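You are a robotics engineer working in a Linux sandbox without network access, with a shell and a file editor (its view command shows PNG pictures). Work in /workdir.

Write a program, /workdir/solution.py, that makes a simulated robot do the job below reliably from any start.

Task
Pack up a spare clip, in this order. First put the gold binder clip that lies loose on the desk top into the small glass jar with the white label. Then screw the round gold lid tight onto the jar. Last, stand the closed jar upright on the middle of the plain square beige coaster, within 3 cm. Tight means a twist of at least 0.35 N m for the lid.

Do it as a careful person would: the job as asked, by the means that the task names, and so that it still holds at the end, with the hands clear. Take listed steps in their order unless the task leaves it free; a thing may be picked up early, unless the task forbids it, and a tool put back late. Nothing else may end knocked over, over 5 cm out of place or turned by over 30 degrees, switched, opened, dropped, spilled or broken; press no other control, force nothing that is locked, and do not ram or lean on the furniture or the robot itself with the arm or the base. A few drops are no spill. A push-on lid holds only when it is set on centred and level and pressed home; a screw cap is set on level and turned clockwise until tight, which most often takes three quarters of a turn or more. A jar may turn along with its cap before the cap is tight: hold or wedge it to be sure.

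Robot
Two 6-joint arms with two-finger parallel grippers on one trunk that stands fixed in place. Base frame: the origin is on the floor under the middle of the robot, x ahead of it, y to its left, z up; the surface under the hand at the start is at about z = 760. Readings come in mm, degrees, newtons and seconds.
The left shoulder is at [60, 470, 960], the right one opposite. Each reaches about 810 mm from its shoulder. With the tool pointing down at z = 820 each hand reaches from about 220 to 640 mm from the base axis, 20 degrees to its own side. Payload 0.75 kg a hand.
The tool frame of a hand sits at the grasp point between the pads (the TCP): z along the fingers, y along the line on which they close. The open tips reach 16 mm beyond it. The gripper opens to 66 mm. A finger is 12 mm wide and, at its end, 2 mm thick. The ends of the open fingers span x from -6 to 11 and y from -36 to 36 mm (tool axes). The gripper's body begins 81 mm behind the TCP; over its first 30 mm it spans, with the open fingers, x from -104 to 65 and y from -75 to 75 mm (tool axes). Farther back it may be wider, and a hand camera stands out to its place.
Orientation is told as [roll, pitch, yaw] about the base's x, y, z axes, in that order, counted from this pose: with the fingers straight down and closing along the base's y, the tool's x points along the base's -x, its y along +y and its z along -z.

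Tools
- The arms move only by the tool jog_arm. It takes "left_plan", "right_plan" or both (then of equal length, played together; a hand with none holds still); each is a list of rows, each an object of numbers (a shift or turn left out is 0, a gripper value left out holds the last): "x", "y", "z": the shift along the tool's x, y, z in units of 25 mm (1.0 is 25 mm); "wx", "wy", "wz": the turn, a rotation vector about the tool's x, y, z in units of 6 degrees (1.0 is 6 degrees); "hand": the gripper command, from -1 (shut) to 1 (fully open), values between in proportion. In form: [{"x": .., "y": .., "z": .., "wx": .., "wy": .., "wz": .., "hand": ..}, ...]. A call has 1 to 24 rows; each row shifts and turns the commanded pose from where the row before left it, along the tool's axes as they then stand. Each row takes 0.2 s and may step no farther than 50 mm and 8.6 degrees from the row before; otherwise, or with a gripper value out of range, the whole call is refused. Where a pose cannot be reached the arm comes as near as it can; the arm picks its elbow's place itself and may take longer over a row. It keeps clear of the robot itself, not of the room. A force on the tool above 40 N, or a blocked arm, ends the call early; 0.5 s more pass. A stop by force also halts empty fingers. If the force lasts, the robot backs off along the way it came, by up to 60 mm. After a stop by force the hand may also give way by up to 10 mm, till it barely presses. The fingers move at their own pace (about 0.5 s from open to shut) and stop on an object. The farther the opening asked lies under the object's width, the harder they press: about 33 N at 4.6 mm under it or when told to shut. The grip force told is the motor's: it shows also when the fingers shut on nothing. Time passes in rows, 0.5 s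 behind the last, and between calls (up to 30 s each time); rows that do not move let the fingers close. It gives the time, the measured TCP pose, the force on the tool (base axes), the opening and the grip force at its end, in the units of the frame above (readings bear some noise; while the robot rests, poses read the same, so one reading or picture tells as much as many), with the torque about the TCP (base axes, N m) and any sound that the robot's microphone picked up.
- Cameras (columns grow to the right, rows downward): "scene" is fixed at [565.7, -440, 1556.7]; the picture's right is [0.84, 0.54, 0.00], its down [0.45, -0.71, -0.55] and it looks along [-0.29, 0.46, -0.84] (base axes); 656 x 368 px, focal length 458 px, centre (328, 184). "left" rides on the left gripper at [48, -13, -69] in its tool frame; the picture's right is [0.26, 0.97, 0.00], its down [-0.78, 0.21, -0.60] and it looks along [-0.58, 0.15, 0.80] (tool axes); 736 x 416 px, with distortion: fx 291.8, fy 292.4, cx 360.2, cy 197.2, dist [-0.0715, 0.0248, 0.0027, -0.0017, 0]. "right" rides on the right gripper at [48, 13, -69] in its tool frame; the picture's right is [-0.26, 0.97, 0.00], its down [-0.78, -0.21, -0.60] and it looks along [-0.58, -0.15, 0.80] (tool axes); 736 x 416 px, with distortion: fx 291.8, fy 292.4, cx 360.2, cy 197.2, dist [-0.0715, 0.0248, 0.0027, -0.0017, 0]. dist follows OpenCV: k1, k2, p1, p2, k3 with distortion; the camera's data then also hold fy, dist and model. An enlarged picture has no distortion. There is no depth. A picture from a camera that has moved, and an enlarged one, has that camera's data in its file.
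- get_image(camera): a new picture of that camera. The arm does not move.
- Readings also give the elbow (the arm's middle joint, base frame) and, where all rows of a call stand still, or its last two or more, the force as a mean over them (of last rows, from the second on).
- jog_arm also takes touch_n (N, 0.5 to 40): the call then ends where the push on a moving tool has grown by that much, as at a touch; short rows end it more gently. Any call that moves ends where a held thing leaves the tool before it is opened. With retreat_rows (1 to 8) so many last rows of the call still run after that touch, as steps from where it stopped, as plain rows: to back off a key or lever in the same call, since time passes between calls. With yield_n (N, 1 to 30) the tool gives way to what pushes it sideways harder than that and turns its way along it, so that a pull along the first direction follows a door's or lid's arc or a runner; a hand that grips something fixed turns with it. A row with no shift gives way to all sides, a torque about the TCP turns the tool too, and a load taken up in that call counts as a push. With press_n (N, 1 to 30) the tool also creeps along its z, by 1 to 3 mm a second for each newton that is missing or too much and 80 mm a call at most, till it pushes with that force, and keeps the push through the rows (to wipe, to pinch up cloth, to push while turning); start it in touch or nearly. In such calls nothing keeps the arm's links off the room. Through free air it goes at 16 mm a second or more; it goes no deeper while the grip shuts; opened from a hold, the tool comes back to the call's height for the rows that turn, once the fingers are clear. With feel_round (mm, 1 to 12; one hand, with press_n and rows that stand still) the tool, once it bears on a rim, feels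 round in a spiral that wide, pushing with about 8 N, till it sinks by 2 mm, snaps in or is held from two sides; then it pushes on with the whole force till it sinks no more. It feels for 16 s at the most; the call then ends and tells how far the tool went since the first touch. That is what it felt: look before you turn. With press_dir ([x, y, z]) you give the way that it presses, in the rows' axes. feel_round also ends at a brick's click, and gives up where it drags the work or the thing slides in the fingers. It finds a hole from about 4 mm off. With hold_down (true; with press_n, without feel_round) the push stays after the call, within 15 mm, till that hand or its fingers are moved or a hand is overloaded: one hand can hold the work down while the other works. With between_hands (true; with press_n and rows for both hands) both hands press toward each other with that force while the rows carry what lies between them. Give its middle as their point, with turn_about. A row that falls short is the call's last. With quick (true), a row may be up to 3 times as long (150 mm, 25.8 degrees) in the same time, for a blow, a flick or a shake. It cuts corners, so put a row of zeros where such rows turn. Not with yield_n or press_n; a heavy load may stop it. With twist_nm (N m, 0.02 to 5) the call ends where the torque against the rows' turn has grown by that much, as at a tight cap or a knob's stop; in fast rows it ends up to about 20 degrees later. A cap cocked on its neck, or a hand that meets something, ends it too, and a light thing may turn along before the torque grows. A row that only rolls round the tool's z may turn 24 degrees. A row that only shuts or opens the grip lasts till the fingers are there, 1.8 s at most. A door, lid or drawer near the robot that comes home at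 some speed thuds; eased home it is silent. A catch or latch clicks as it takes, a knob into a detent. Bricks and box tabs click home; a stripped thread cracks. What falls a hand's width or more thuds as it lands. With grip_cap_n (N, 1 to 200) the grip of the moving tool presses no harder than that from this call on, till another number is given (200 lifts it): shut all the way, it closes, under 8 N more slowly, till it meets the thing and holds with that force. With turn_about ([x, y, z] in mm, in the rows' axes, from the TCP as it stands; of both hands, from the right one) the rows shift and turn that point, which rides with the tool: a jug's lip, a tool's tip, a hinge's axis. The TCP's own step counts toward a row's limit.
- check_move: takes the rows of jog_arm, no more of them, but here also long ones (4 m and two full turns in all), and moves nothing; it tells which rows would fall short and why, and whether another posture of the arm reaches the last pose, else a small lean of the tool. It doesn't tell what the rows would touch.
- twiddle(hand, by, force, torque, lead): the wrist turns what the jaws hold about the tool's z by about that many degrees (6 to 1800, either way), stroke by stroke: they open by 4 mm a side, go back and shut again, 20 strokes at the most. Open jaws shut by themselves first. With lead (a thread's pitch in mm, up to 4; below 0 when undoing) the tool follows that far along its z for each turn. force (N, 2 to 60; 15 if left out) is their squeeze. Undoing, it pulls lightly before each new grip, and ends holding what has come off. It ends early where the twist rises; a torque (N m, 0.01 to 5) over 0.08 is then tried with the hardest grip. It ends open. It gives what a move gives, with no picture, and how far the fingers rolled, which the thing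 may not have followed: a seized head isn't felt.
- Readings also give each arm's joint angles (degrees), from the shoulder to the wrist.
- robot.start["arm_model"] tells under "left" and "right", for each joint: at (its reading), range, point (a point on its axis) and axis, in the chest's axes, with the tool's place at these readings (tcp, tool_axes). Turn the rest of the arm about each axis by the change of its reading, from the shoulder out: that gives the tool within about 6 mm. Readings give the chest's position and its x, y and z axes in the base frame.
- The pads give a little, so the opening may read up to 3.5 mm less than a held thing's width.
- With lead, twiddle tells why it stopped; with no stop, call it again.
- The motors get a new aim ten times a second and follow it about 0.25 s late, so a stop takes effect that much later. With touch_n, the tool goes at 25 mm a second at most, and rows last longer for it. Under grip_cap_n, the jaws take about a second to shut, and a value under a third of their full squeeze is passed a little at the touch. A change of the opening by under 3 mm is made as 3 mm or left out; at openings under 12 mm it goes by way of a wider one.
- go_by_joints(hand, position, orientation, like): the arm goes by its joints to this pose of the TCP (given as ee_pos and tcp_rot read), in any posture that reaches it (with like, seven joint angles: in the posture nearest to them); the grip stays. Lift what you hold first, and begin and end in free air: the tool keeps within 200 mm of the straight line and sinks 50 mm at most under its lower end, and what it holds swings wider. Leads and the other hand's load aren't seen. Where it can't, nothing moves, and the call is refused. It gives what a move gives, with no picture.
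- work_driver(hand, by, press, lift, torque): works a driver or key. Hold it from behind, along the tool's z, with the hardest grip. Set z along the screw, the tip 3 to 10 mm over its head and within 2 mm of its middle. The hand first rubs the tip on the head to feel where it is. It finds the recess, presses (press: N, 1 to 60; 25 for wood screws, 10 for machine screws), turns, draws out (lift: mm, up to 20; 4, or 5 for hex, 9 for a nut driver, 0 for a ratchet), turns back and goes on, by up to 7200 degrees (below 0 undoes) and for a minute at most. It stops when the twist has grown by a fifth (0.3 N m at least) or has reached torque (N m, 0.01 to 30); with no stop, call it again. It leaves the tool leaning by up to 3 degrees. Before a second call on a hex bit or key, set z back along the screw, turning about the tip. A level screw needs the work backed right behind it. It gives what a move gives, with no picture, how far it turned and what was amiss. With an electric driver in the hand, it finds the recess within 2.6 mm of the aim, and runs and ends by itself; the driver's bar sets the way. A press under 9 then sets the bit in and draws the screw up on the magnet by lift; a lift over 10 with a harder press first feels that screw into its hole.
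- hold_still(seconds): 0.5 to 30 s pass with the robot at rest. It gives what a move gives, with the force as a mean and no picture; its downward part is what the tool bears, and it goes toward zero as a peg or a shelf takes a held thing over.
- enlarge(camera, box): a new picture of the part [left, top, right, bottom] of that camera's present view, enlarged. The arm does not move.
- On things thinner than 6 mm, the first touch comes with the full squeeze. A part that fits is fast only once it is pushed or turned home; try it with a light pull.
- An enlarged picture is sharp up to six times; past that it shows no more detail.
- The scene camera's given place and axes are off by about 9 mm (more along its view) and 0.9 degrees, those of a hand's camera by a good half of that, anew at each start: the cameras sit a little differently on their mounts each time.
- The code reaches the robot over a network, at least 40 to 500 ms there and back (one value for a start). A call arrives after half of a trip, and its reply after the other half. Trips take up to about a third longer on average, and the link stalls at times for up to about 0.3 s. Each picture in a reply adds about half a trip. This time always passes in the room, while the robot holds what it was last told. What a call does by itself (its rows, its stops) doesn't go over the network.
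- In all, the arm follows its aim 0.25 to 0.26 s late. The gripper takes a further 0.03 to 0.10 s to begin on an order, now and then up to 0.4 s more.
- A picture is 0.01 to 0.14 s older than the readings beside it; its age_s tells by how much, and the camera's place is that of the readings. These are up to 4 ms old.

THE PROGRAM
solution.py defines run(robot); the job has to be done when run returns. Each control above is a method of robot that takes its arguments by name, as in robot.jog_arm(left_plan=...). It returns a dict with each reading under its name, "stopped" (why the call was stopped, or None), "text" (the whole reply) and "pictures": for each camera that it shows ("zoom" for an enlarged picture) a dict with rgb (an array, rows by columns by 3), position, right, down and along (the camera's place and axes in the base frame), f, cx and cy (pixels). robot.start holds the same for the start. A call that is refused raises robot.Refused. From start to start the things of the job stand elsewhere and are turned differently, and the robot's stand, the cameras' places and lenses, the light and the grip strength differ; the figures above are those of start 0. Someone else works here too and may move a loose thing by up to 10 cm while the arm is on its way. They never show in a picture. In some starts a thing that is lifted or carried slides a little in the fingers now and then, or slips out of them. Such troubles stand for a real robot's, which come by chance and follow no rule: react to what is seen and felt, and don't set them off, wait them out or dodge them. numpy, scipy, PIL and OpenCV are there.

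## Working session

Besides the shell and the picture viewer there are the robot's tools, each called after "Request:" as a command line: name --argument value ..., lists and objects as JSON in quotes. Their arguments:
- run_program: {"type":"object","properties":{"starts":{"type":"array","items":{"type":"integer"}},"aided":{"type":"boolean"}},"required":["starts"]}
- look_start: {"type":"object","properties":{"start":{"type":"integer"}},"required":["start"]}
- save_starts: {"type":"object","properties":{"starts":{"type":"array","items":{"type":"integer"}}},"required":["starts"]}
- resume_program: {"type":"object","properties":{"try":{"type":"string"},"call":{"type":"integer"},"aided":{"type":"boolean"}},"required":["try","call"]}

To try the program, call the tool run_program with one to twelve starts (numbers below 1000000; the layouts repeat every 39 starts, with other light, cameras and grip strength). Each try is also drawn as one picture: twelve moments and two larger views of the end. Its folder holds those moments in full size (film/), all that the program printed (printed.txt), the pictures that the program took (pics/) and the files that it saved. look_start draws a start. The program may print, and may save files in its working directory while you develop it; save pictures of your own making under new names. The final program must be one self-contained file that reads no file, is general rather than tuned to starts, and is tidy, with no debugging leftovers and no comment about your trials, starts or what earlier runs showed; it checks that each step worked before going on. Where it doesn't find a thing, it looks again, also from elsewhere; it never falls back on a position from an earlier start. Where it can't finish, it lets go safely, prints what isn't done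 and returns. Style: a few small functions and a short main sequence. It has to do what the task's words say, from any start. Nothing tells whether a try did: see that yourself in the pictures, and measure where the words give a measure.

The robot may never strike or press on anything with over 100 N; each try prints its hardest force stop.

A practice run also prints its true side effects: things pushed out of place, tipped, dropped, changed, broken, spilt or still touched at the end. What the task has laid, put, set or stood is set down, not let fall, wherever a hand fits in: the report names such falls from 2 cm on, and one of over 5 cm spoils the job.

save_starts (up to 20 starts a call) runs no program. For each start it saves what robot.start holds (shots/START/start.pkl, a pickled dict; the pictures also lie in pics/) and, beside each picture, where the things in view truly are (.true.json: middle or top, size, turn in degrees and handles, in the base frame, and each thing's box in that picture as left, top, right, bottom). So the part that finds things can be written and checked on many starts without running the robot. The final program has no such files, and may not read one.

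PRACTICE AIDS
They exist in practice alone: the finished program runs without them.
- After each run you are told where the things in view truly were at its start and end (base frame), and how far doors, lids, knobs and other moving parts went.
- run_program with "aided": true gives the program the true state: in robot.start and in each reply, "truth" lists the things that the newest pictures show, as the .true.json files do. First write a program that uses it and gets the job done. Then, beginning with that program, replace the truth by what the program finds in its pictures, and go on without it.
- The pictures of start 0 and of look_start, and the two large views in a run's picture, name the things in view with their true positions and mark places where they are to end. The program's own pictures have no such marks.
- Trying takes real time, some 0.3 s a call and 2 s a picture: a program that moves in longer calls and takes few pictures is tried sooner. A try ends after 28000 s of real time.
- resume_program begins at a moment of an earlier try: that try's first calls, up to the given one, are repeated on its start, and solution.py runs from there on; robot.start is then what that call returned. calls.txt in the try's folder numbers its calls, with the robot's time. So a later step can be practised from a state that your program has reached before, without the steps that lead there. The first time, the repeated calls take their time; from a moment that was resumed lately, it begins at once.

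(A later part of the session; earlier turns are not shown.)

View /workdir/view/scenes0.png

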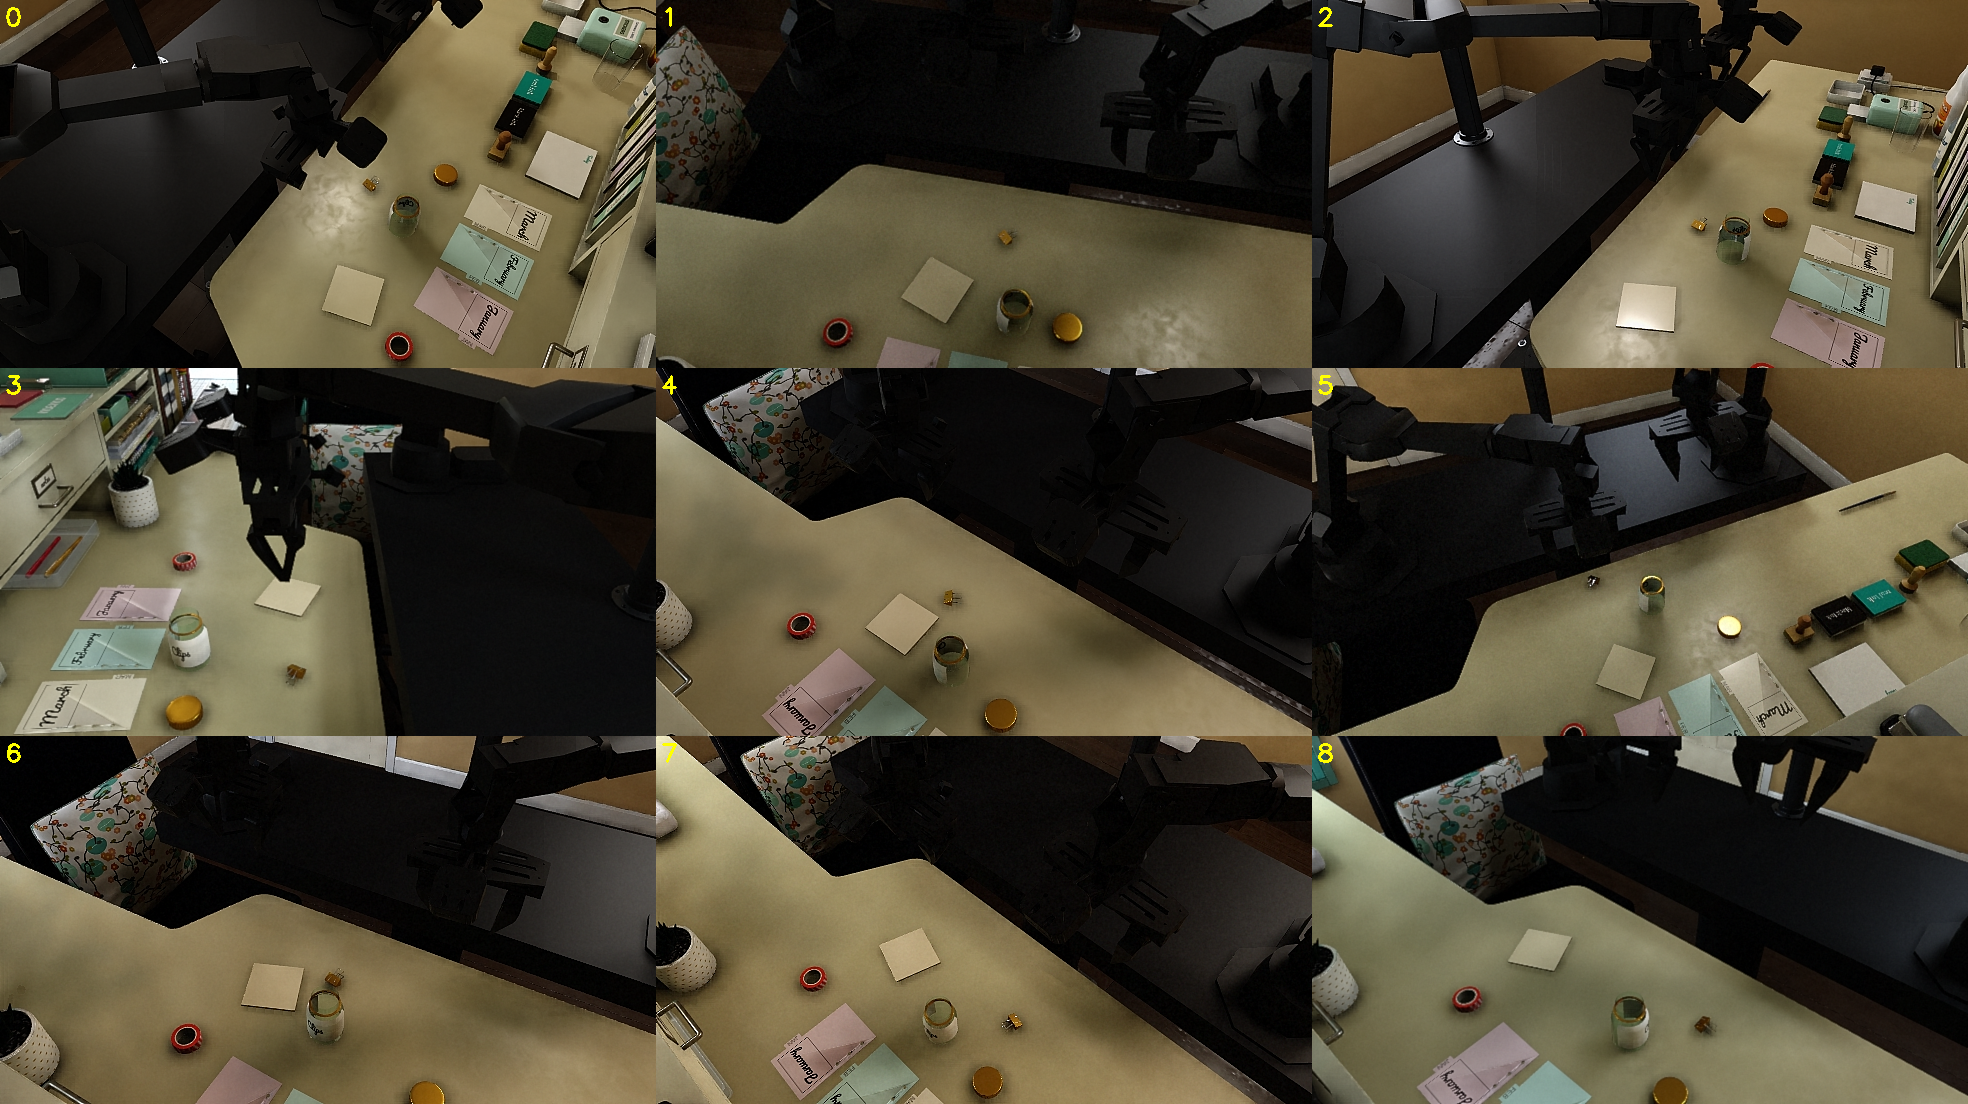

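View /workdir/view/scenes9.png

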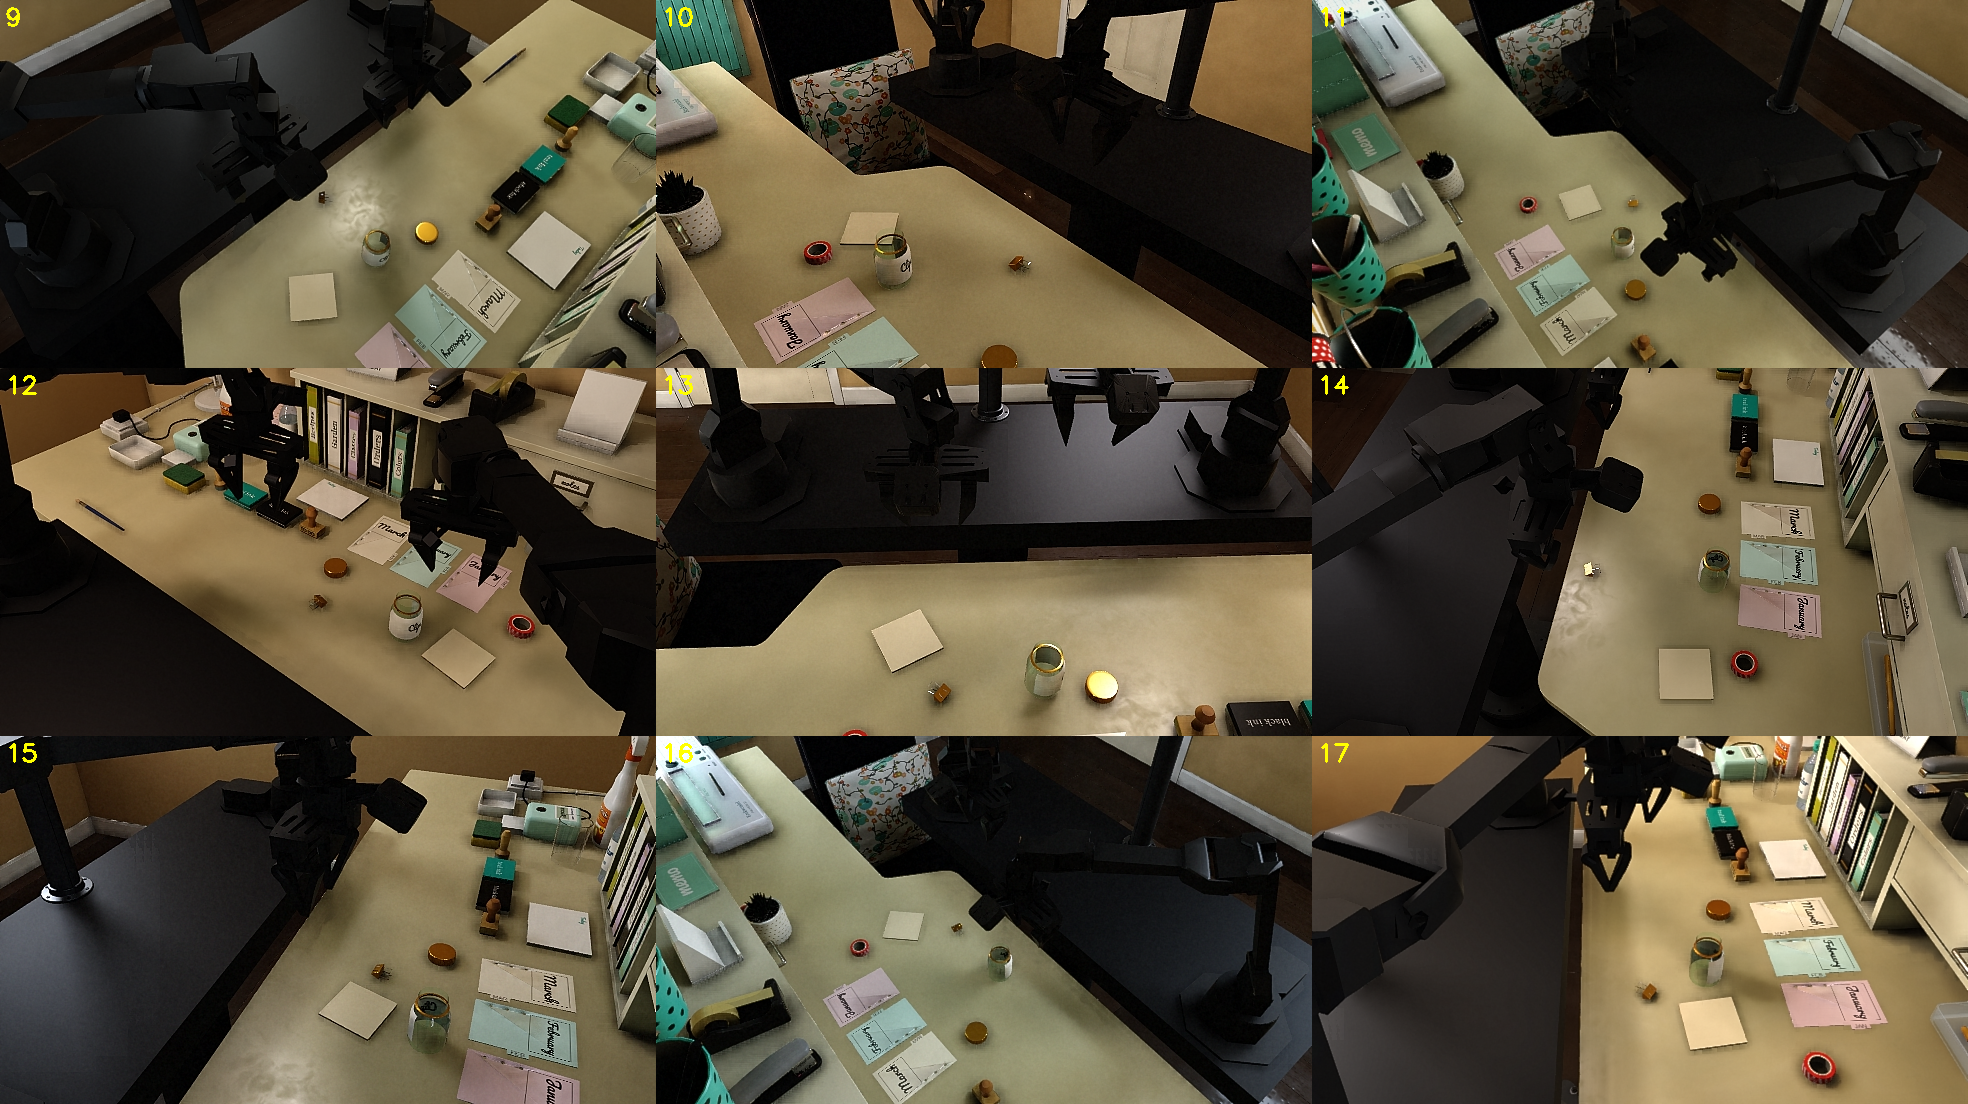

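View /workdir/view/scenes18.png

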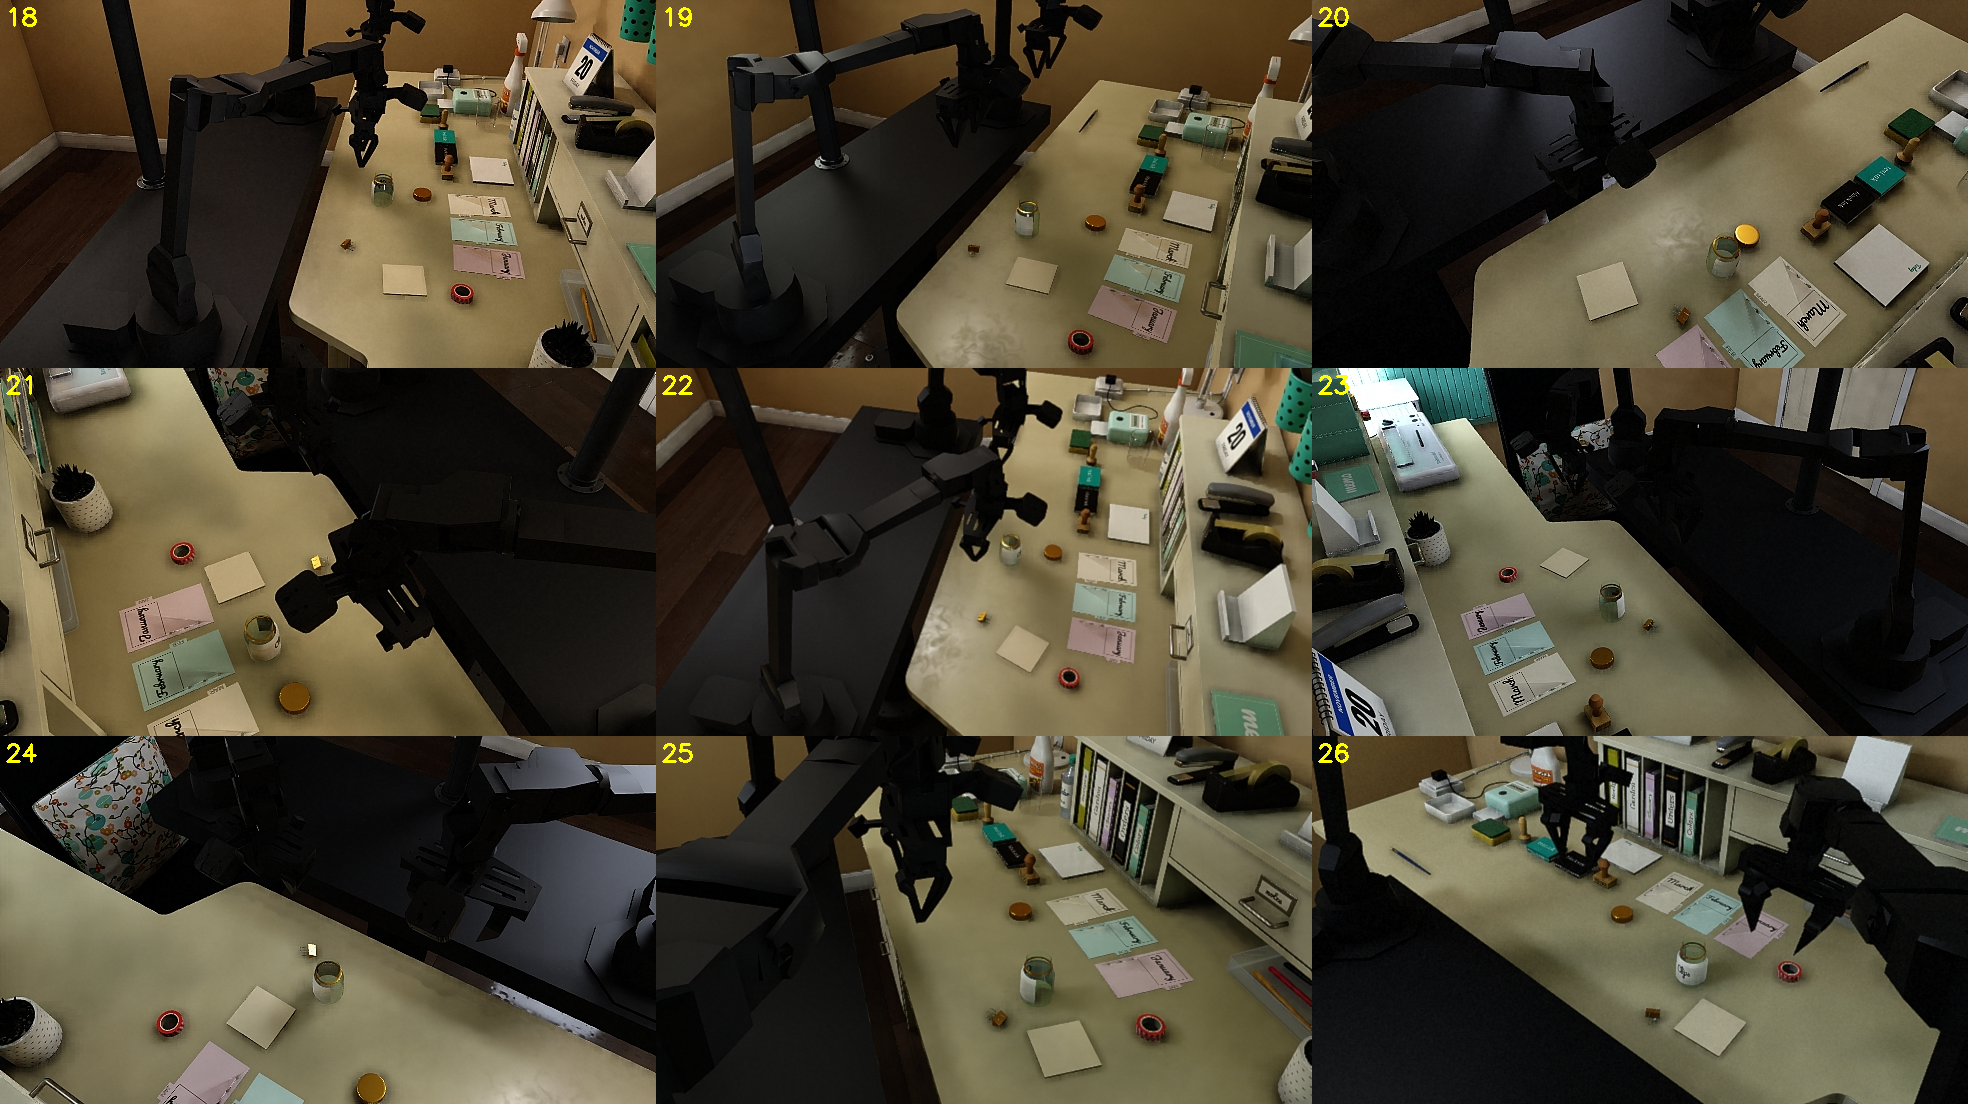

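```bash
cd /workdir; cat > dev/lib.py <<'E'
import numpy as np, pickle, os
from scipy.spatial.transform import Rotation as Rot
R0=np.diag([-1.,1,-1])
def rot_of(rpy): return Rot.from_euler('xyz',rpy,degrees=True).as_matrix()@R0
def rpy_of(R): return Rot.from_matrix(R@R0).as_euler('xyz',degrees=True)
def pose(r,h): return np.array(r[h+'_ee_pos'],float), rot_of(r[h+'_tcp_rot'])
def rows_between(p0,Ra,p1,Rb,step=30,turn=7,hand=None):
    rv=Rot.from_matrix(Ra.T@Rb).as_rotvec()
    n=int(max(1,np.ceil(np.linalg.norm(p1-p0)/step),np.ceil(np.degrees(np.linalg.norm(rv))/turn)))
    rows=[];R=Ra
    for i in range(n):
        d=R.T@(p1-p0)/n/25; w=np.degrees(rv)/n/6
        row=dict(x=d[0],y=d[1],z=d[2],wx=w[0],wy=w[1],wz=w[2]); row={k:float(v) for k,v in row.items()}
        if hand is not None: row['hand']=hand
        rows.append(row); R=R@Rot.from_rotvec(rv/n).as_matrix()
    return rows
def project(cam,P):
    d=np.asarray(P,float)-cam['position']; z=d@cam['along']
    return np.stack([cam['cx']+cam['f']*(d@cam['right'])/z, cam['cy']+cam.get('fy',cam['f'])*(d@cam['down'])/z],-1)
def truth(r,name):
    T=r['truth']
    if isinstance(T,dict):
        T=[t for v in T.values() for t in (v['things'] if isinstance(v,dict) else v)]
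    for t in T:
        if t['name']==name: return t
E
cat > solution.py <<'E'
import sys, os, time
sys.path.insert(0,'/workdir/dev')
from lib import *
def run(robot):
    print(os.getcwd(), [k for k in dir(robot) if not k.startswith('_')])
    s=robot.start
    print(s['truth'])
    cam=s['pictures']['scene']
    for P,w in [((350,40,768),25),((447,-10,804),40),((470,140,767),25),(s['right_ee_pos']+np.array([0,0,70]),110)]:
        u,v=project(cam,P)
        r=robot.enlarge(camera='scene',box=[int(u-w*1.5),int(v-w),int(u+w*1.5),int(v+w)])
        z=r['pictures']['zoom']; print({k:(v if k!='rgb' else v.shape) for k,v in z.items()})
    print(r.keys(), r['text'])
    p,R=pose(s,'left')
    r=robot.jog_arm(left_plan=rows_between(p,R,np.array([350,60,880.]),R0))
    print(r.keys(), r['pictures'].keys(), r['text'])
    r=robot.jog_arm(left_plan=[{}])
    print(r['text'])
    p,R=pose(r,'left')
    r=robot.check_move(left_plan=rows_between(p,R,np.array([480,-100,880.]),R0))
    print(r.keys(), r['text'])
    r=robot.get_image(camera='left')
    print(r.keys(), r['text'])
    r=robot.enlarge(camera='left',box=[260,100,460,260])
    r=robot.jog_arm(left_plan=[{'hand':-1}])
    print(r['text'])
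    r=robot.hold_still(seconds=0.5)
    print(r.keys(),r['text'])
E
```

```text
(no output)
```

Request:
run_program --starts '[0]' --aided true

```text
start 0: the program ran to its end; ended at 7 s after 11 calls; force stops 0; side effects: none; picture: runs/003_start0/film.png
truly, at the start (base frame, mm): binder clip middle [350.0, 40.0, 768.0], turned 165.0 degrees; clip jar middle [447.0, -10.0, 804.0], turned -160.0 degrees; chipboard blank middle [439.0, -181.0, 762.0], turned -76.0 degrees; lid middle [470.0, 140.0, 767.0], turned -90.0 degrees; washi tape roll middle [550.0, -220.0, 767.0], turned -90.0 degrees; rubber stamp middle [540.0, 260.0, 792.0], turned -90.0 degrees; chipboard divider middle [615.0, -104.0, 761.0], turned -92.0 degrees; ink pad lid middle [540.0, 360.0, 776.0], turned -90.0 degrees; chipboard divider middle [615.0, 6.0, 761.0], turned -90.0 degrees; ink pad middle [540.0, 360.0, 768.0], turned -90.0 degrees; chipboard divider middle [615.0, 116.0, 761.0], turned -88.0 degrees
truly, at the end (base frame, mm): binder clip middle [350.0, 40.0, 768.0], turned 165.0 degrees; bead jar top [447.0, -10.0, 764.0], turned -160.0 degrees; clip jar middle [447.0, -10.0, 804.0], turned -160.0 degrees; chipboard blank middle [439.0, -181.0, 762.0], turned -76.0 degrees; lid middle [470.0, 140.0, 767.0], turned -90.0 degrees; rubber stamp middle [540.0, 260.0, 792.0], turned -90.0 degrees; chipboard divider middle [615.0, 6.0, 761.0], turned -90.0 degrees; chipboard divider middle [615.0, 116.0, 761.0], turned -88.0 degrees; chipboard divider middle [615.0, -104.0, 761.0], turned -92.0 degrees; washi tape roll middle [550.0, -220.0, 767.0], turned -90.0 degrees; ink pad lid middle [540.0, 360.0, 776.0], turned -90.0 degrees; ink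 pad middle [540.0, 360.0, 768.0], turned -90.0 degrees; day planner pad middle [665.0, 300.0, 764.0], turned -90.0 degrees
.0, 83.6, 51.2]
right_elbow: [142.1, -366.9, 1236.1]
left joints allow a turn about the tool's z of: [230.0, -120.0]
chest position: [-0.0, -0.0, 960.1]
chest axes: [[1.0, 0.0, 0.0], [0.0, 1.0, 0.0], [0.0, 0.0, 1.0]]
dict_keys(['stopped', 'text', 'left hand would fall short', 'truth', 'pictures']) left hand would fall short: row 4, 5, 6, 7 (row 4: joint 2 at its end (1 is at the shoulder); short by 28.0 mm and 0.0 degrees; no clear posture reaches the last pose from here)
dict_keys(['stopped', 'text', 'taken', 'truth', 'pictures']) taken
time: 5.5
left_ee_pos: [348.9, 61.0, 882.0]
left_tcp_rot: [-0.1, 0.1, 0.0]
left_contact_force: [-3.3, 5.4, 2.0]
left_mean force: [-5.63, 8.87, 1.51]
left_torque: [0.31, 0.19, -0.01]
left_width: 0.0
left_finger_force: 24.0
left_joint angles: [54.7, 33.7, 0.0, 74.7, 0.1, 71.6, 54.6]
left_elbow: [185.1, 294.0, 1176.0]
right_ee_pos: [326.5, -136.0, 999.6]
right_tcp_rot: [-0.5, 0.4, 0.1]
right_contact_force: [-1.3, -0.2, -0.8]
right_mean force: [-1.46, -1.23, -0.46]
right_torque: [0.04, -0.12, -0.01]
right_width: 65.9
right_finger_force: 0.0
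right_joint angles: [51.4, 14.3, 0.0, 82.7, 0.0, 83.6, 51.2]
right_elbow: [142.1, -366.9, 1236.1]
left joints allow a turn about the tool's z of: [230.0, -120.0]
chest position: [-0.0, -0.0, 960.1]
chest axes: [[1.0, 0.0, 0.0], [0.0, 1.0, 0.0], [0.0, 0.0, 1.0]]
dict_keys(['stopped', 'text', 'time', 'left_ee_pos', 'left_tcp_rot', 'left_contact_force', 'left_mean force', 'left_torque', 'left_width', 'left_finger_force', 'left_joint angles', 'left_elbow', 'right_ee_pos', 'right_tcp_rot', 'right_contact_force', 'right_mean force', 'right_torque', 'right_width', 'right_finger_force', 'right_joint angles', 'right_elbow', 'chest position', 'chest axes', 'truth', 'pictures']) time: 6.6
left_ee_pos: [348.9, 60.9, 882.0]
left_tcp_rot: [-0.1, 0.1, 0.0]
left_contact_force: [-3.1, 4.4, 2.5]
left_mean force: [-2.69, 5.0, 2.21]
left_torque: [0.38, 0.19, -0.06]
left_width: 0.0
left_finger_force: 24.5
left_joint angles: [54.7, 33.7, 0.0, 74.7, 0.1, 71.6, 54.6]
left_elbow: [185.1, 294.0, 1176.0]
right_ee_pos: [326.6, -136.0, 999.6]
right_tcp_rot: [-0.5, 0.4, 0.1]
right_contact_force: [-0.8, -0.1, 0.6]
right_mean force: [-1.21, -0.98, -0.43]
right_torque: [0.04, -0.1, 0.0]
right_width: 65.9
right_finger_force: 0.0
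right_joint angles: [51.4, 14.3, 0.0, 82.7, 0.0, 83.6, 51.2]
right_elbow: [142.1, -366.9, 1236.1]
chest position: [-0.0, -0.0, 960.1]
chest axes: [[1.0, 0.0, 0.0], [0.0, 1.0, 0.0], [0.0, 0.0, 1.0]]
```

```bash
cd /workdir; ls runs/003_start0 runs/003_start0/pics; cat runs/003_start0/calls.txt | cut -c1-200; head -c 600 runs/003_start0/printed.txt; grep -n "position'" runs/003_start0/printed.txt | cut -c1-400; sed -n '/dict_keys/,+22p' runs/003_start0/printed.txt | sed -n 20,45p | cut -c1-600
```

```text
runs/003_start0:
calls.txt
film
film.png
pics
printed.txt
solution.py

runs/003_start0/pics:
000_left.json
000_left.png
000_right.json
000_right.png
000_scene.json
000_scene.png
001_zoom.json
001_zoom.png
002_zoom.json
002_zoom.png
003_zoom.json
003_zoom.png
004_zoom.json
004_zoom.png
008_left.json
008_left.png
009_zoom.json
009_zoom.png
1 0.1 s enlarge
2 0.3 s enlarge
3 0.6 s enlarge
4 0.8 s enlarge
5 2.7 s jog_arm
6 3.5 s jog_arm
7 3.7 s check_move
8 3.9 s get_image
9 4.2 s enlarge
10 5.5 s jog_arm
11 6.6 s hold_still
/workdir/runs/003_start0 ['Refused', 'start']
[{'name': 'binder clip', 'centre': [350.0, 40.0, 768.0], 'size': [25.0, 30.0, 16.0], 'yaw': 165.0, 'tilt': 0, 'foot_top_z': [760.0, 776.0]}, {'name': 'clip jar', 'centre': [447.0, -10.0, 804.0], 'size': [56.0, 56.0, 88.0], 'yaw': -160.0, 'tilt': 0, 'foot_top_z': [760.0, 848.0]}, {'name': 'chipboard blank', 'centre': [439.0, -181.0, 762.0], 'size': [90.0, 90.0, 4.0], 'yaw': -76.0, 'tilt': 0, 'foot_top_z': [760.0, 764.0]}, {'name': 'lid', 'centre': [470.0, 140.0, 767.0], 'size': [47.0, 47.0, 15.0], 'yaw': -90.0, 'tilt': 0, 'foot_top_z': [760.0, 775.03:{'position': array([ 565.7, -440. , 1556.7]), 'right': array([0.8446, 0.5354, 0.    ]), 'down': array([ 0.4488, -0.708 , -0.5453]), 'along': array([-0.292 ,  0.4606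, -0.8382]), 'f': 3367.5, 'cx': 66.7, 'cy': 213.4, 'age_s': 0.099, 'rgb': (368, 656, 3)}
4:{'position': array([ 565.7, -440. , 1556.7]), 'right': array([0.8446, 0.5354, 0.    ]), 'down': array([ 0.4488, -0.708 , -0.5453]), 'along': array([-0.292 ,  0.4606, -0.8382]), 'f': 2104.7, 'cx': 15.2, 'cy': 59.8, 'age_s': 0.063, 'rgb': (368, 656, 3)}
5:{'position': array([ 565.7, -440. , 1556.7]), 'right': array([0.8446, 0.5354, 0.    ]), 'down': array([ 0.4488, -0.708 , -0.5453]), 'along': array([-0.292 ,  0.4606, -0.8382]), 'f': 3367.5, 'cx': -477.9, 'cy': 265.0, 'age_s': 0.083, 'rgb': (368, 656, 3)}
6:{'position': array([ 565.7, -440. , 1556.7]), 'right': array([0.8446, 0.5354, 0.    ]), 'down': array([ 0.4488, -0.708 , -0.5453]), 'along': array([-0.292 ,  0.4606, -0.8382]), 'f': 765.3, 'cx': 378.2, 'cy': 255.9, 'age_s': 0.083, 'rgb': (368, 656, 3)}
8:dict_keys(['stopped', 'text', 'time', 'left_ee_pos', 'left_tcp_rot', 'left_contact_force', 'left_torque', 'left_width', 'left_finger_force', 'left_joint angles', 'left_elbow', 'right_ee_pos', 'right_tcp_rot', 'right_contact_force', 'right_torque', 'right_width', 'right_finger_force', 'right_joint angles', 'right_elbow', "left joints allow a turn about the tool's z of", 'chest position', 'chest a
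74:dict_keys(['stopped', 'text', 'time', 'left_ee_pos', 'left_tcp_rot', 'left_contact_force', 'left_mean force', 'left_torque', 'left_width', 'left_finger_force', 'left_joint angles', 'left_elbow', 'right_ee_pos', 'right_tcp_rot', 'right_contact_force', 'right_mean force', 'right_torque', 'right_width', 'right_finger_force', 'right_joint angles', 'right_elbow', 'chest position', 'chest axes', 'tru
chest position: [-0.0, -0.0, 960.1]
chest axes: [[1.0, 0.0, 0.0], [0.0, 1.0, 0.0], [0.0, 0.0, 1.0]]
time: 3.5
left_ee_pos: [347.8, 62.5, 881.9]
dict_keys(['stopped', 'text', 'left hand would fall short', 'truth', 'pictures']) left hand would fall short: row 4, 5, 6, 7 (row 4: joint 2 at its end (1 is at the shoulder); short by 28.0 mm and 0.0 degrees; no clear posture reaches the last pose from here)
dict_keys(['stopped', 'text', 'taken', 'truth', 'pictures']) taken
time: 5.5
left_ee_pos: [348.9, 61.0, 882.0]
left_tcp_rot: [-0.1, 0.1, 0.0]
left_contact_force: [-3.3, 5.4, 2.0]
left_mean force: [-5.63, 8.87, 1.51]
left_torque: [0.31, 0.19, -0.01]
left_width: 0.0
left_finger_force: 24.0
left_joint angles: [54.7, 33.7, 0.0, 74.7, 0.1, 71.6, 54.6]
left_elbow: [185.1, 294.0, 1176.0]
right_ee_pos: [326.5, -136.0, 999.6]
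right_tcp_rot: [-0.5, 0.4, 0.1]
right_contact_force: [-1.3, -0.2, -0.8]
right_mean force: [-1.46, -1.23, -0.46]
right_torque: [0.04, -0.12, -0.01]
right_width: 65.9
right_finger_force: 0.0
right_joint angles: [51.4, 14.3, 0.0, 82.7, 0.0, 83.6, 51.2]
right_elbow: [142.1, -366.9, 1236.1]
left joints allow a turn about the tool's z of: [230.0, -120.0]
```

```bash
cd /workdir; cat > dev/mont.py <<'E'
import sys, cv2, numpy as np
# usage: mont.py out cols width gamma files...
out,cols,W,g=sys.argv[1],int(sys.argv[2]),int(sys.argv[3]),float(sys.argv[4]); ims=[]
for f in sys.argv[5:]:
    im=cv2.imread(f); h=int(round(im.shape[0]*W/im.shape[1]))
    im=cv2.resize(im,(W,h),interpolation=cv2.INTER_AREA if W<im.shape[1] else cv2.INTER_CUBIC)
    im=(255*(im/255.)**g).astype(np.uint8)
    p=f.split('/'); lab=(p[-3][-12:]+'/' if len(p)>2 else '')+p[-1][:-4]
    cv2.putText(im,lab,(3,14),0,0.45,(0,255,255),1); ims.append(im)
H=max(i.shape[0] for i in ims); ims=[np.pad(i,((0,H-i.shape[0]),(0,0),(0,0))) for i in ims]
while len(ims)%cols: ims.append(np.zeros_like(ims[0]))
cv2.imwrite(out,np.vstack([np.hstack(ims[i:i+cols]) for i in range(0,len(ims),cols)]))
E
python3 dev/mont.py view/a.png 2 700 0.6 runs/003_start0/pics/00[1-9]*.png
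```

```text
(no output)
```

View /workdir/view/a.png

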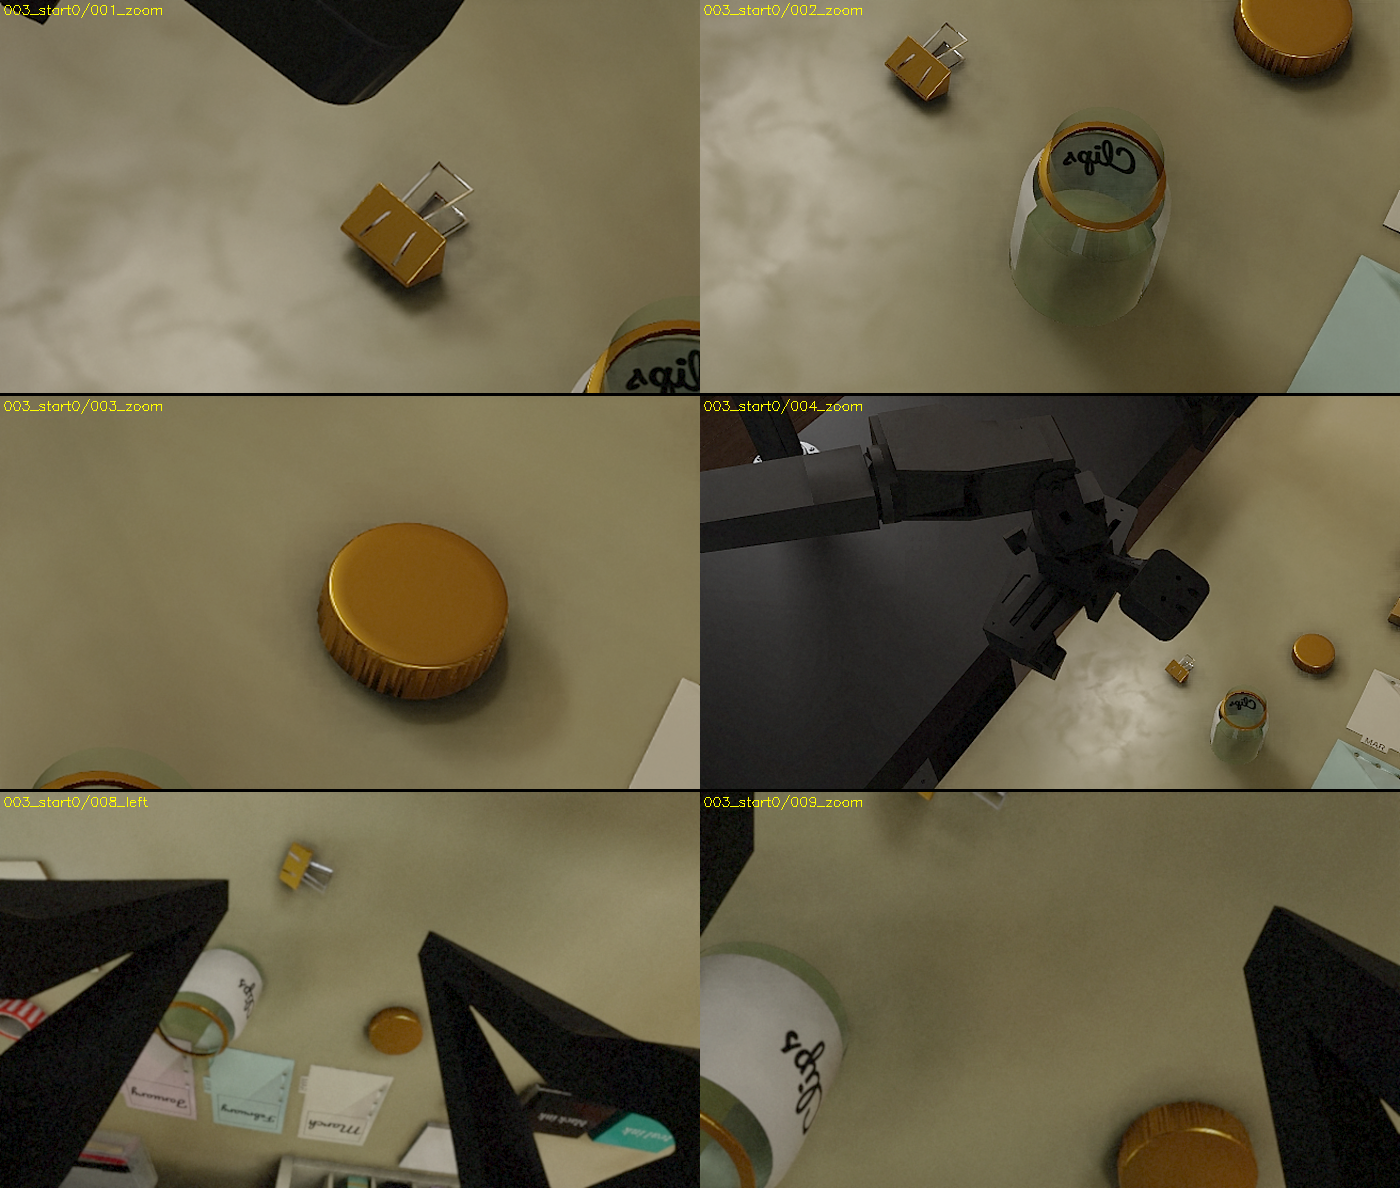

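```bash
cd /workdir; cat > solution.py <<'E'
import sys, os, time
sys.path.insert(0,'/workdir/dev')
from lib import *
LOG=[]
def go(robot,r,h,p1,R1,**k):
    p,R=pose(r,h)
    rows=rows_between(p,R,np.array(p1,float),R1,**k)
    for i in range(0,len(rows),22):
        r=robot.jog_arm(**{h+'_plan':rows[i:i+22]+[{},{}]})
    print(h,'want',np.round(p1),np.round(rpy_of(R1)),'got',r[h+'_ee_pos'],r[h+'_tcp_rot'],r[h+'_joint angles'],r[h+'_contact_force'],r['stopped'])
    return r
def snap(robot,r,h,tag):
    q=robot.get_image(camera=h); LOG.append((tag,h,{k:v for k,v in r.items() if k!='pictures'},q['pictures'][h]))
def run(robot):
    r=s=robot.start
    LOG.append(('start','all',s,None))
    r=go(robot,r,'right',[300,-330,1050],R0)
    r=go(robot,r,'left',[300,330,1050],R0)
    cam=s['pictures']['scene']
    u,v=project(cam,(530,0,760))
    z=robot.enlarge(camera='scene',box=[int(max(0,u-170)),int(max(0,v-96)),int(min(656,u+170)),int(min(368,v+96))]); LOG.append(('scene','zoom',None,z['pictures']['zoom']))
    for h,sg in (('left',1),('right',-1)):
        for p,rpy in [((400,130,950),(0,0,0)),((440,100,900),(0,0,0)),((440,100,900),(0,0,30)),((440,100,900),(0,0,0)),((440,100,900),(0,0,-30)),((440,100,900),(0,0,0)),
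                      ((420,130,900),(0,0,0)),((440,100,900),(0,0,0)),((440,100,880),(0,0,0)),((440,100,900),(0,0,0)),((440,100,900),(0,10,0)),((440,100,900),(0,0,0)),((440,100,900),(0,-10,0)),((440,100,900),(0,0,0)),((370,30,900),(0,0,0)),((450,200,900),(0,0,-30))]:
            r=go(robot,r,h,[p[0],sg*p[1],p[2]],rot_of([sg*rpy[0],rpy[1],sg*rpy[2]]))
            snap(robot,r,h,'cal')
        r=go(robot,r,h,[330,sg*150,860],R0)
        for w in (1,0.4,-0.2,-1):
            r=robot.jog_arm(**{h+'_plan':[{'hand':w},{},{}]}); snap(robot,r,h,'finger')
        r=go(robot,r,h,[300,sg*330,1050],R0,hand=1)
    pickle.dump(LOG,open('log.pkl','wb'))
E
```

```text
(no output)
```

Request:
run_program --starts '[0,3]'

```text
start 0: the program ran to its end; ended at 91 s after 87 calls; force stops 0; side effects: none; picture: runs/004_start0/film.png
truly, at the start (base frame, mm): binder clip middle [350.0, 40.0, 768.0], turned 165.0 degrees; clip jar middle [447.0, -10.0, 804.0], turned -160.0 degrees; chipboard blank middle [439.0, -181.0, 762.0], turned -76.0 degrees; lid middle [470.0, 140.0, 767.0], turned -90.0 degrees; washi tape roll middle [550.0, -220.0, 767.0], turned -90.0 degrees; rubber stamp middle [540.0, 260.0, 792.0], turned -90.0 degrees; chipboard divider middle [615.0, -104.0, 761.0], turned -92.0 degrees; ink pad lid middle [540.0, 360.0, 776.0], turned -90.0 degrees; chipboard divider middle [615.0, 6.0, 761.0], turned -90.0 degrees; ink pad middle [540.0, 360.0, 768.0], turned -90.0 degrees; chipboard divider middle [615.0, 116.0, 761.0], turned -88.0 degrees
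truly, at the end (base frame, mm): binder clip middle [350.0, 40.0, 768.0], turned 165.0 degrees; bead jar top [447.0, -10.0, 764.0], turned -160.0 degrees; clip jar middle [447.0, -10.0, 804.0], turned -160.0 degrees; chipboard blank middle [439.0, -181.0, 762.0], turned -76.0 degrees; ink pad lid middle [540.0, 360.0, 776.0], turned -90.0 degrees; rubber stamp middle [540.0, 260.0, 792.0], turned -90.0 degrees; ink pad middle [540.0, 360.0, 768.0], turned -90.0 degrees; lid middle [470.0, 140.0, 767.0], turned -90.0 degrees; washi tape roll middle [550.0, -220.0, 767.0], turned -90.0 degrees; ink pad lid middle [540.0, 470.0, 776.0], turned -90.0 degrees; ink pad middle [540.0, 470.0, 768.0], turned -90.0 degrees; ink blending tool middle [540.0, 560.0, 795.0], turned -90.0 degrees
truly, parts that move: hutch drawer slides from 0 (shut) to 164 (open) mm: 0 at the start, 0 to 0 on the way, 0 at the end
.4, 902.3] [-0.1, -0.1, 0.0] [44.5, 39.1, 0.0, 61.1, -0.1, 79.8, 44.5] [-16.6, -15.4, -1.8] None
right want [ 440 -100  900] [  0.   0. -30.] got [442.2, -99.5, 899.2] [-0.3, -0.1, -29.6] [44.2, 39.9, 0.0, 60.4, -0.2, 80.1, 73.8] [-16.9, -15.9, -1.6] None
right want [ 440 -100  900] [0. 0. 0.] got [441.7, -100.2, 894.0] [-0.2, 0.1, -0.8] [44.1, 39.8, 0.0, 61.5, -0.1, 78.9, 44.9] [10.3, 9.4, 3.4] None
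right want [ 440 -100  900] [ 0.  0. 30.] got [439.6, -101.5, 893.7] [-0.2, 0.8, 30.0] [44.2, 39.8, 0.0, 61.5, 0.0, 79.5, 14.1] [4.0, 3.3, -2.4] None
right want [ 440 -100  900] [0. 0. 0.] got [438.8, -100.8, 894.2] [-0.6, 0.6, 0.6] [44.3, 39.8, 0.0, 61.5, 0.0, 79.6, 43.6] [7.0, 6.0, -4.1] None
right want [ 420 -130  900] [0. 0. 0.] got [419.5, -128.0, 900.0] [0.1, 0.0, -0.2] [43.5, 31.6, 0.0, 74.7, 0.1, 73.6, 43.6] [15.3, 15.0, -1.9] None
right want [ 440 -100  900] [0. 0. 0.] got [440.4, -101.2, 918.1] [1.3, -1.5, 0.0] [44.1, 36.6, 0.0, 62.5, 0.0, 78.9, 44.1] [-15.6, -16.1, -2.3] None
right want [ 440 -100  880] [0. 0. 0.] got [441.9, -99.2, 884.2] [0.3, -0.5, 0.1] [44.2, 39.9, 0.0, 63.2, -0.1, 76.3, 44.1] [1.0, 0.8, 5.7] None
right want [ 440 -100  900] [0. 0. 0.] got [438.0, -101.2, 888.7] [-0.5, 1.0, 0.0] [44.2, 40.0, 0.0, 62.1, 0.4, 79.0, 44.1] [-11.5, -11.3, -4.5] None
right want [ 440 -100  900] [ 0. 10.  0.] got [440.5, -99.2, 906.9] [0.4, 9.3, -0.1] [41.8, 45.2, 0.0, 49.5, 6.5, 91.9, 41.7] [-21.0, -18.1, -3.7] None
right want [ 440 -100  900] [0. 0. 0.] got [439.5, -101.4, 879.4] [-1.2, 2.0, 0.3] [44.0, 41.8, 0.0, 60.7, 0.6, 79.8, 43.5] [20.5, 18.9, -1.3] None
right want [ 440 -100  900] [  0. -10.   0.] got [439.6, -99.6, 902.2] [-0.3, -10.0, -0.2] [47.1, 34.0, 0.0, 70.8, -8.1, 68.9, 49.8] [17.2, 18.1, -0.8] None
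right want [ 440 -100  900] [0. 0. 0.] got [438.8, -98.8, 919.4] [1.3, -1.9, 0.2] [44.6, 36.4, 0.0, 62.6, -0.3, 78.7, 44.4] [-16.4, -15.3, -3.6] None
right want [370 -30 900] [0. 0. 0.] got [372.9, -30.0, 899.1] [-0.1, -0.2, -0.1] [54.7, 41.6, 0.0, 57.3, -0.2, 81.1, 54.8] [-14.6, -20.5, -2.2] None
right want [ 450 -200  900] [ 0.  0. 30.] got [447.7, -196.8, 884.6] [0.3, 1.9, 29.9] [35.0, 29.7, 0.0, 81.2, 0.5, 71.0, 4.9] [17.8, 12.2, -2.7] None
right want [ 330 -150  860] [0. 0. 0.] got [330.5, -152.4, 859.3] [-0.2, -0.4, -0.1] [49.7, 20.9, 0.0, 101.3, -0.5, 57.7, 50.0] [12.8, 12.3, -4.1] None
right want [ 300 -330 1050] [0. 0. 0.] got [300.7, -332.1, 1048.2] [0.6, 0.0, -0.1] [29.4, -15.6, 0.0, 108.8, 0.5, 86.5, 29.5] [1.7, 2.4, -9.1] None

start 3: the program ran to its end; ended at 84 s after 87 calls; force stops 0; side effects: none; picture: runs/004_start3/film.png
truly, at the start (base frame, mm): binder clip middle [324.0, 72.0, 768.0], turned 153.0 degrees; bead jar top [482.0, 35.0, 764.0], turned 165.0 degrees; clip jar middle [482.0, 35.0, 804.0], turned 165.0 degrees; chipboard blank middle [343.0, -120.0, 762.0], turned -22.0 degrees; lid middle [470.0, 140.0, 767.0], turned -90.0 degrees; washi tape roll middle [550.0, -220.0, 767.0], turned -90.0 degrees; rubber stamp middle [540.0, 260.0, 792.0], turned -90.0 degrees; chipboard divider middle [615.0, -104.0, 761.0], turned -92.0 degrees; chipboard divider middle [615.0, 6.0, 761.0], turned -90.0 degrees; chipboard divider middle [615.0, 116.0, 761.0], turned -88.0 degrees; ink pad lid middle [540.0, 360.0, 776.0], turned -90.0 degrees; ink pad middle [540.0, 360.0, 768.0], turned -90.0 degrees
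truly, at the end (base frame, mm): binder clip middle [324.0, 72.0, 768.0], turned 153.0 degrees; bead jar top [482.0, 35.0, 764.0], turned 165.0 degrees; clip jar middle [482.0, 35.0, 804.0], turned 165.0 degrees; chipboard blank middle [343.0, -120.0, 762.0], turned -22.0 degrees; ink pad lid middle [540.0, 360.0, 776.0], turned -90.0 degrees; rubber stamp middle [540.0, 260.0, 792.0], turned -90.0 degrees; ink pad middle [540.0, 360.0, 768.0], turned -90.0 degrees; lid middle [470.0, 140.0, 767.0], turned -90.0 degrees; washi tape roll middle [550.0, -220.0, 767.0], turned -90.0 degrees; ink blending tool middle [540.0, 560.0, 795.0], turned -90.0 degrees
truly, parts that move: hutch drawer slides from 0 (shut) to 164 (open) mm: 0 at the start, 0 to 0 on the way, 0 at the end
.9, -102.0, 898.8] [-0.6, 0.0, -0.1] [44.4, 38.9, 0.0, 62.1, -0.4, 79.5, 44.5] [-14.8, -14.1, 0.0] None
right want [ 440 -100  900] [  0.   0. -30.] got [441.4, -97.5, 900.6] [0.3, 0.2, -29.2] [44.2, 39.6, 0.0, 60.5, 0.3, 79.6, 73.4] [-13.1, -12.2, -0.7] None
right want [ 440 -100  900] [0. 0. 0.] got [442.2, -98.4, 900.6] [0.0, -0.2, -1.1] [44.2, 39.7, 0.0, 60.4, -0.1, 79.8, 45.3] [-9.3, -9.5, -0.2] None
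right want [ 440 -100  900] [ 0.  0. 30.] got [439.0, -100.8, 894.2] [-0.1, 0.6, 30.2] [44.2, 39.7, 0.0, 61.7, 0.0, 79.3, 14.0] [8.3, 9.7, 3.3] None
right want [ 440 -100  900] [0. 0. 0.] got [439.0, -101.0, 894.4] [-0.5, 0.5, 0.5] [44.2, 39.7, 0.0, 61.6, 0.0, 79.4, 43.7] [-0.8, -0.3, -3.1] None
right want [ 420 -130  900] [0. 0. 0.] got [418.7, -129.2, 893.4] [-0.6, 0.6, -0.1] [43.5, 32.4, 0.0, 74.7, 0.1, 73.8, 43.6] [17.2, 15.4, -1.5] None
right want [ 440 -100  900] [0. 0. 0.] got [442.0, -103.0, 918.4] [1.4, -1.4, -0.1] [43.8, 36.6, 0.0, 62.5, 0.1, 79.0, 43.8] [-15.4, -15.5, -4.6] None
right want [ 440 -100  880] [0. 0. 0.] got [441.2, -97.6, 883.6] [0.4, -0.4, 0.0] [44.3, 40.0, 0.0, 63.1, 0.0, 76.3, 44.3] [2.3, 1.7, 5.8] None
right want [ 440 -100  900] [0. 0. 0.] got [438.1, -100.8, 890.5] [-0.8, 0.8, 0.0] [44.3, 40.1, 0.0, 61.7, 0.0, 79.4, 44.3] [-11.6, -12.1, -3.1] None
right want [ 440 -100  900] [ 0. 10.  0.] got [439.4, -98.4, 905.8] [0.3, 9.1, -0.1] [42.0, 45.1, 0.0, 50.1, 6.4, 91.5, 41.9] [-21.4, -18.2, -3.2] None
right want [ 440 -100  900] [0. 0. 0.] got [439.9, -102.1, 879.6] [-1.6, 2.2, 0.3] [43.9, 42.0, 0.0, 60.3, 0.4, 80.4, 43.5] [20.0, 19.7, -0.6] None
right want [ 440 -100  900] [  0. -10.   0.] got [440.4, -99.4, 901.5] [0.2, -10.2, -0.2] [47.0, 33.8, 0.0, 71.2, -7.8, 68.1, 49.6] [18.3, 17.5, -1.5] None
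right want [ 440 -100  900] [0. 0. 0.] got [439.6, -98.1, 919.5] [1.4, -1.8, -0.3] [44.5, 36.7, 0.0, 62.1, -0.2, 78.9, 44.8] [-16.0, -16.0, -2.9] None
right want [370 -30 900] [0. 0. 0.] got [370.6, -31.2, 900.3] [0.0, 0.0, 0.4] [54.7, 40.9, 0.0, 58.2, 0.1, 80.9, 54.3] [-14.4, -19.2, -2.3] None
right want [ 450 -200  900] [ 0.  0. 30.] got [447.7, -199.6, 882.0] [0.1, 2.0, 29.6] [34.8, 29.7, 0.0, 81.7, 0.3, 70.6, 5.1] [17.3, 12.8, -2.7] None
right want [ 330 -150  860] [0. 0. 0.] got [331.1, -153.5, 862.1] [-0.5, -0.6, 0.1] [49.8, 20.7, 0.0, 101.0, -0.8, 58.3, 50.1] [9.3, 10.6, -4.5] None
right want [ 300 -330 1050] [0. 0. 0.] got [298.8, -329.9, 1048.5] [0.9, 0.1, 0.2] [29.8, -15.7, 0.0, 108.9, 0.8, 86.5, 29.5] [2.5, 2.0, -9.0] None
```

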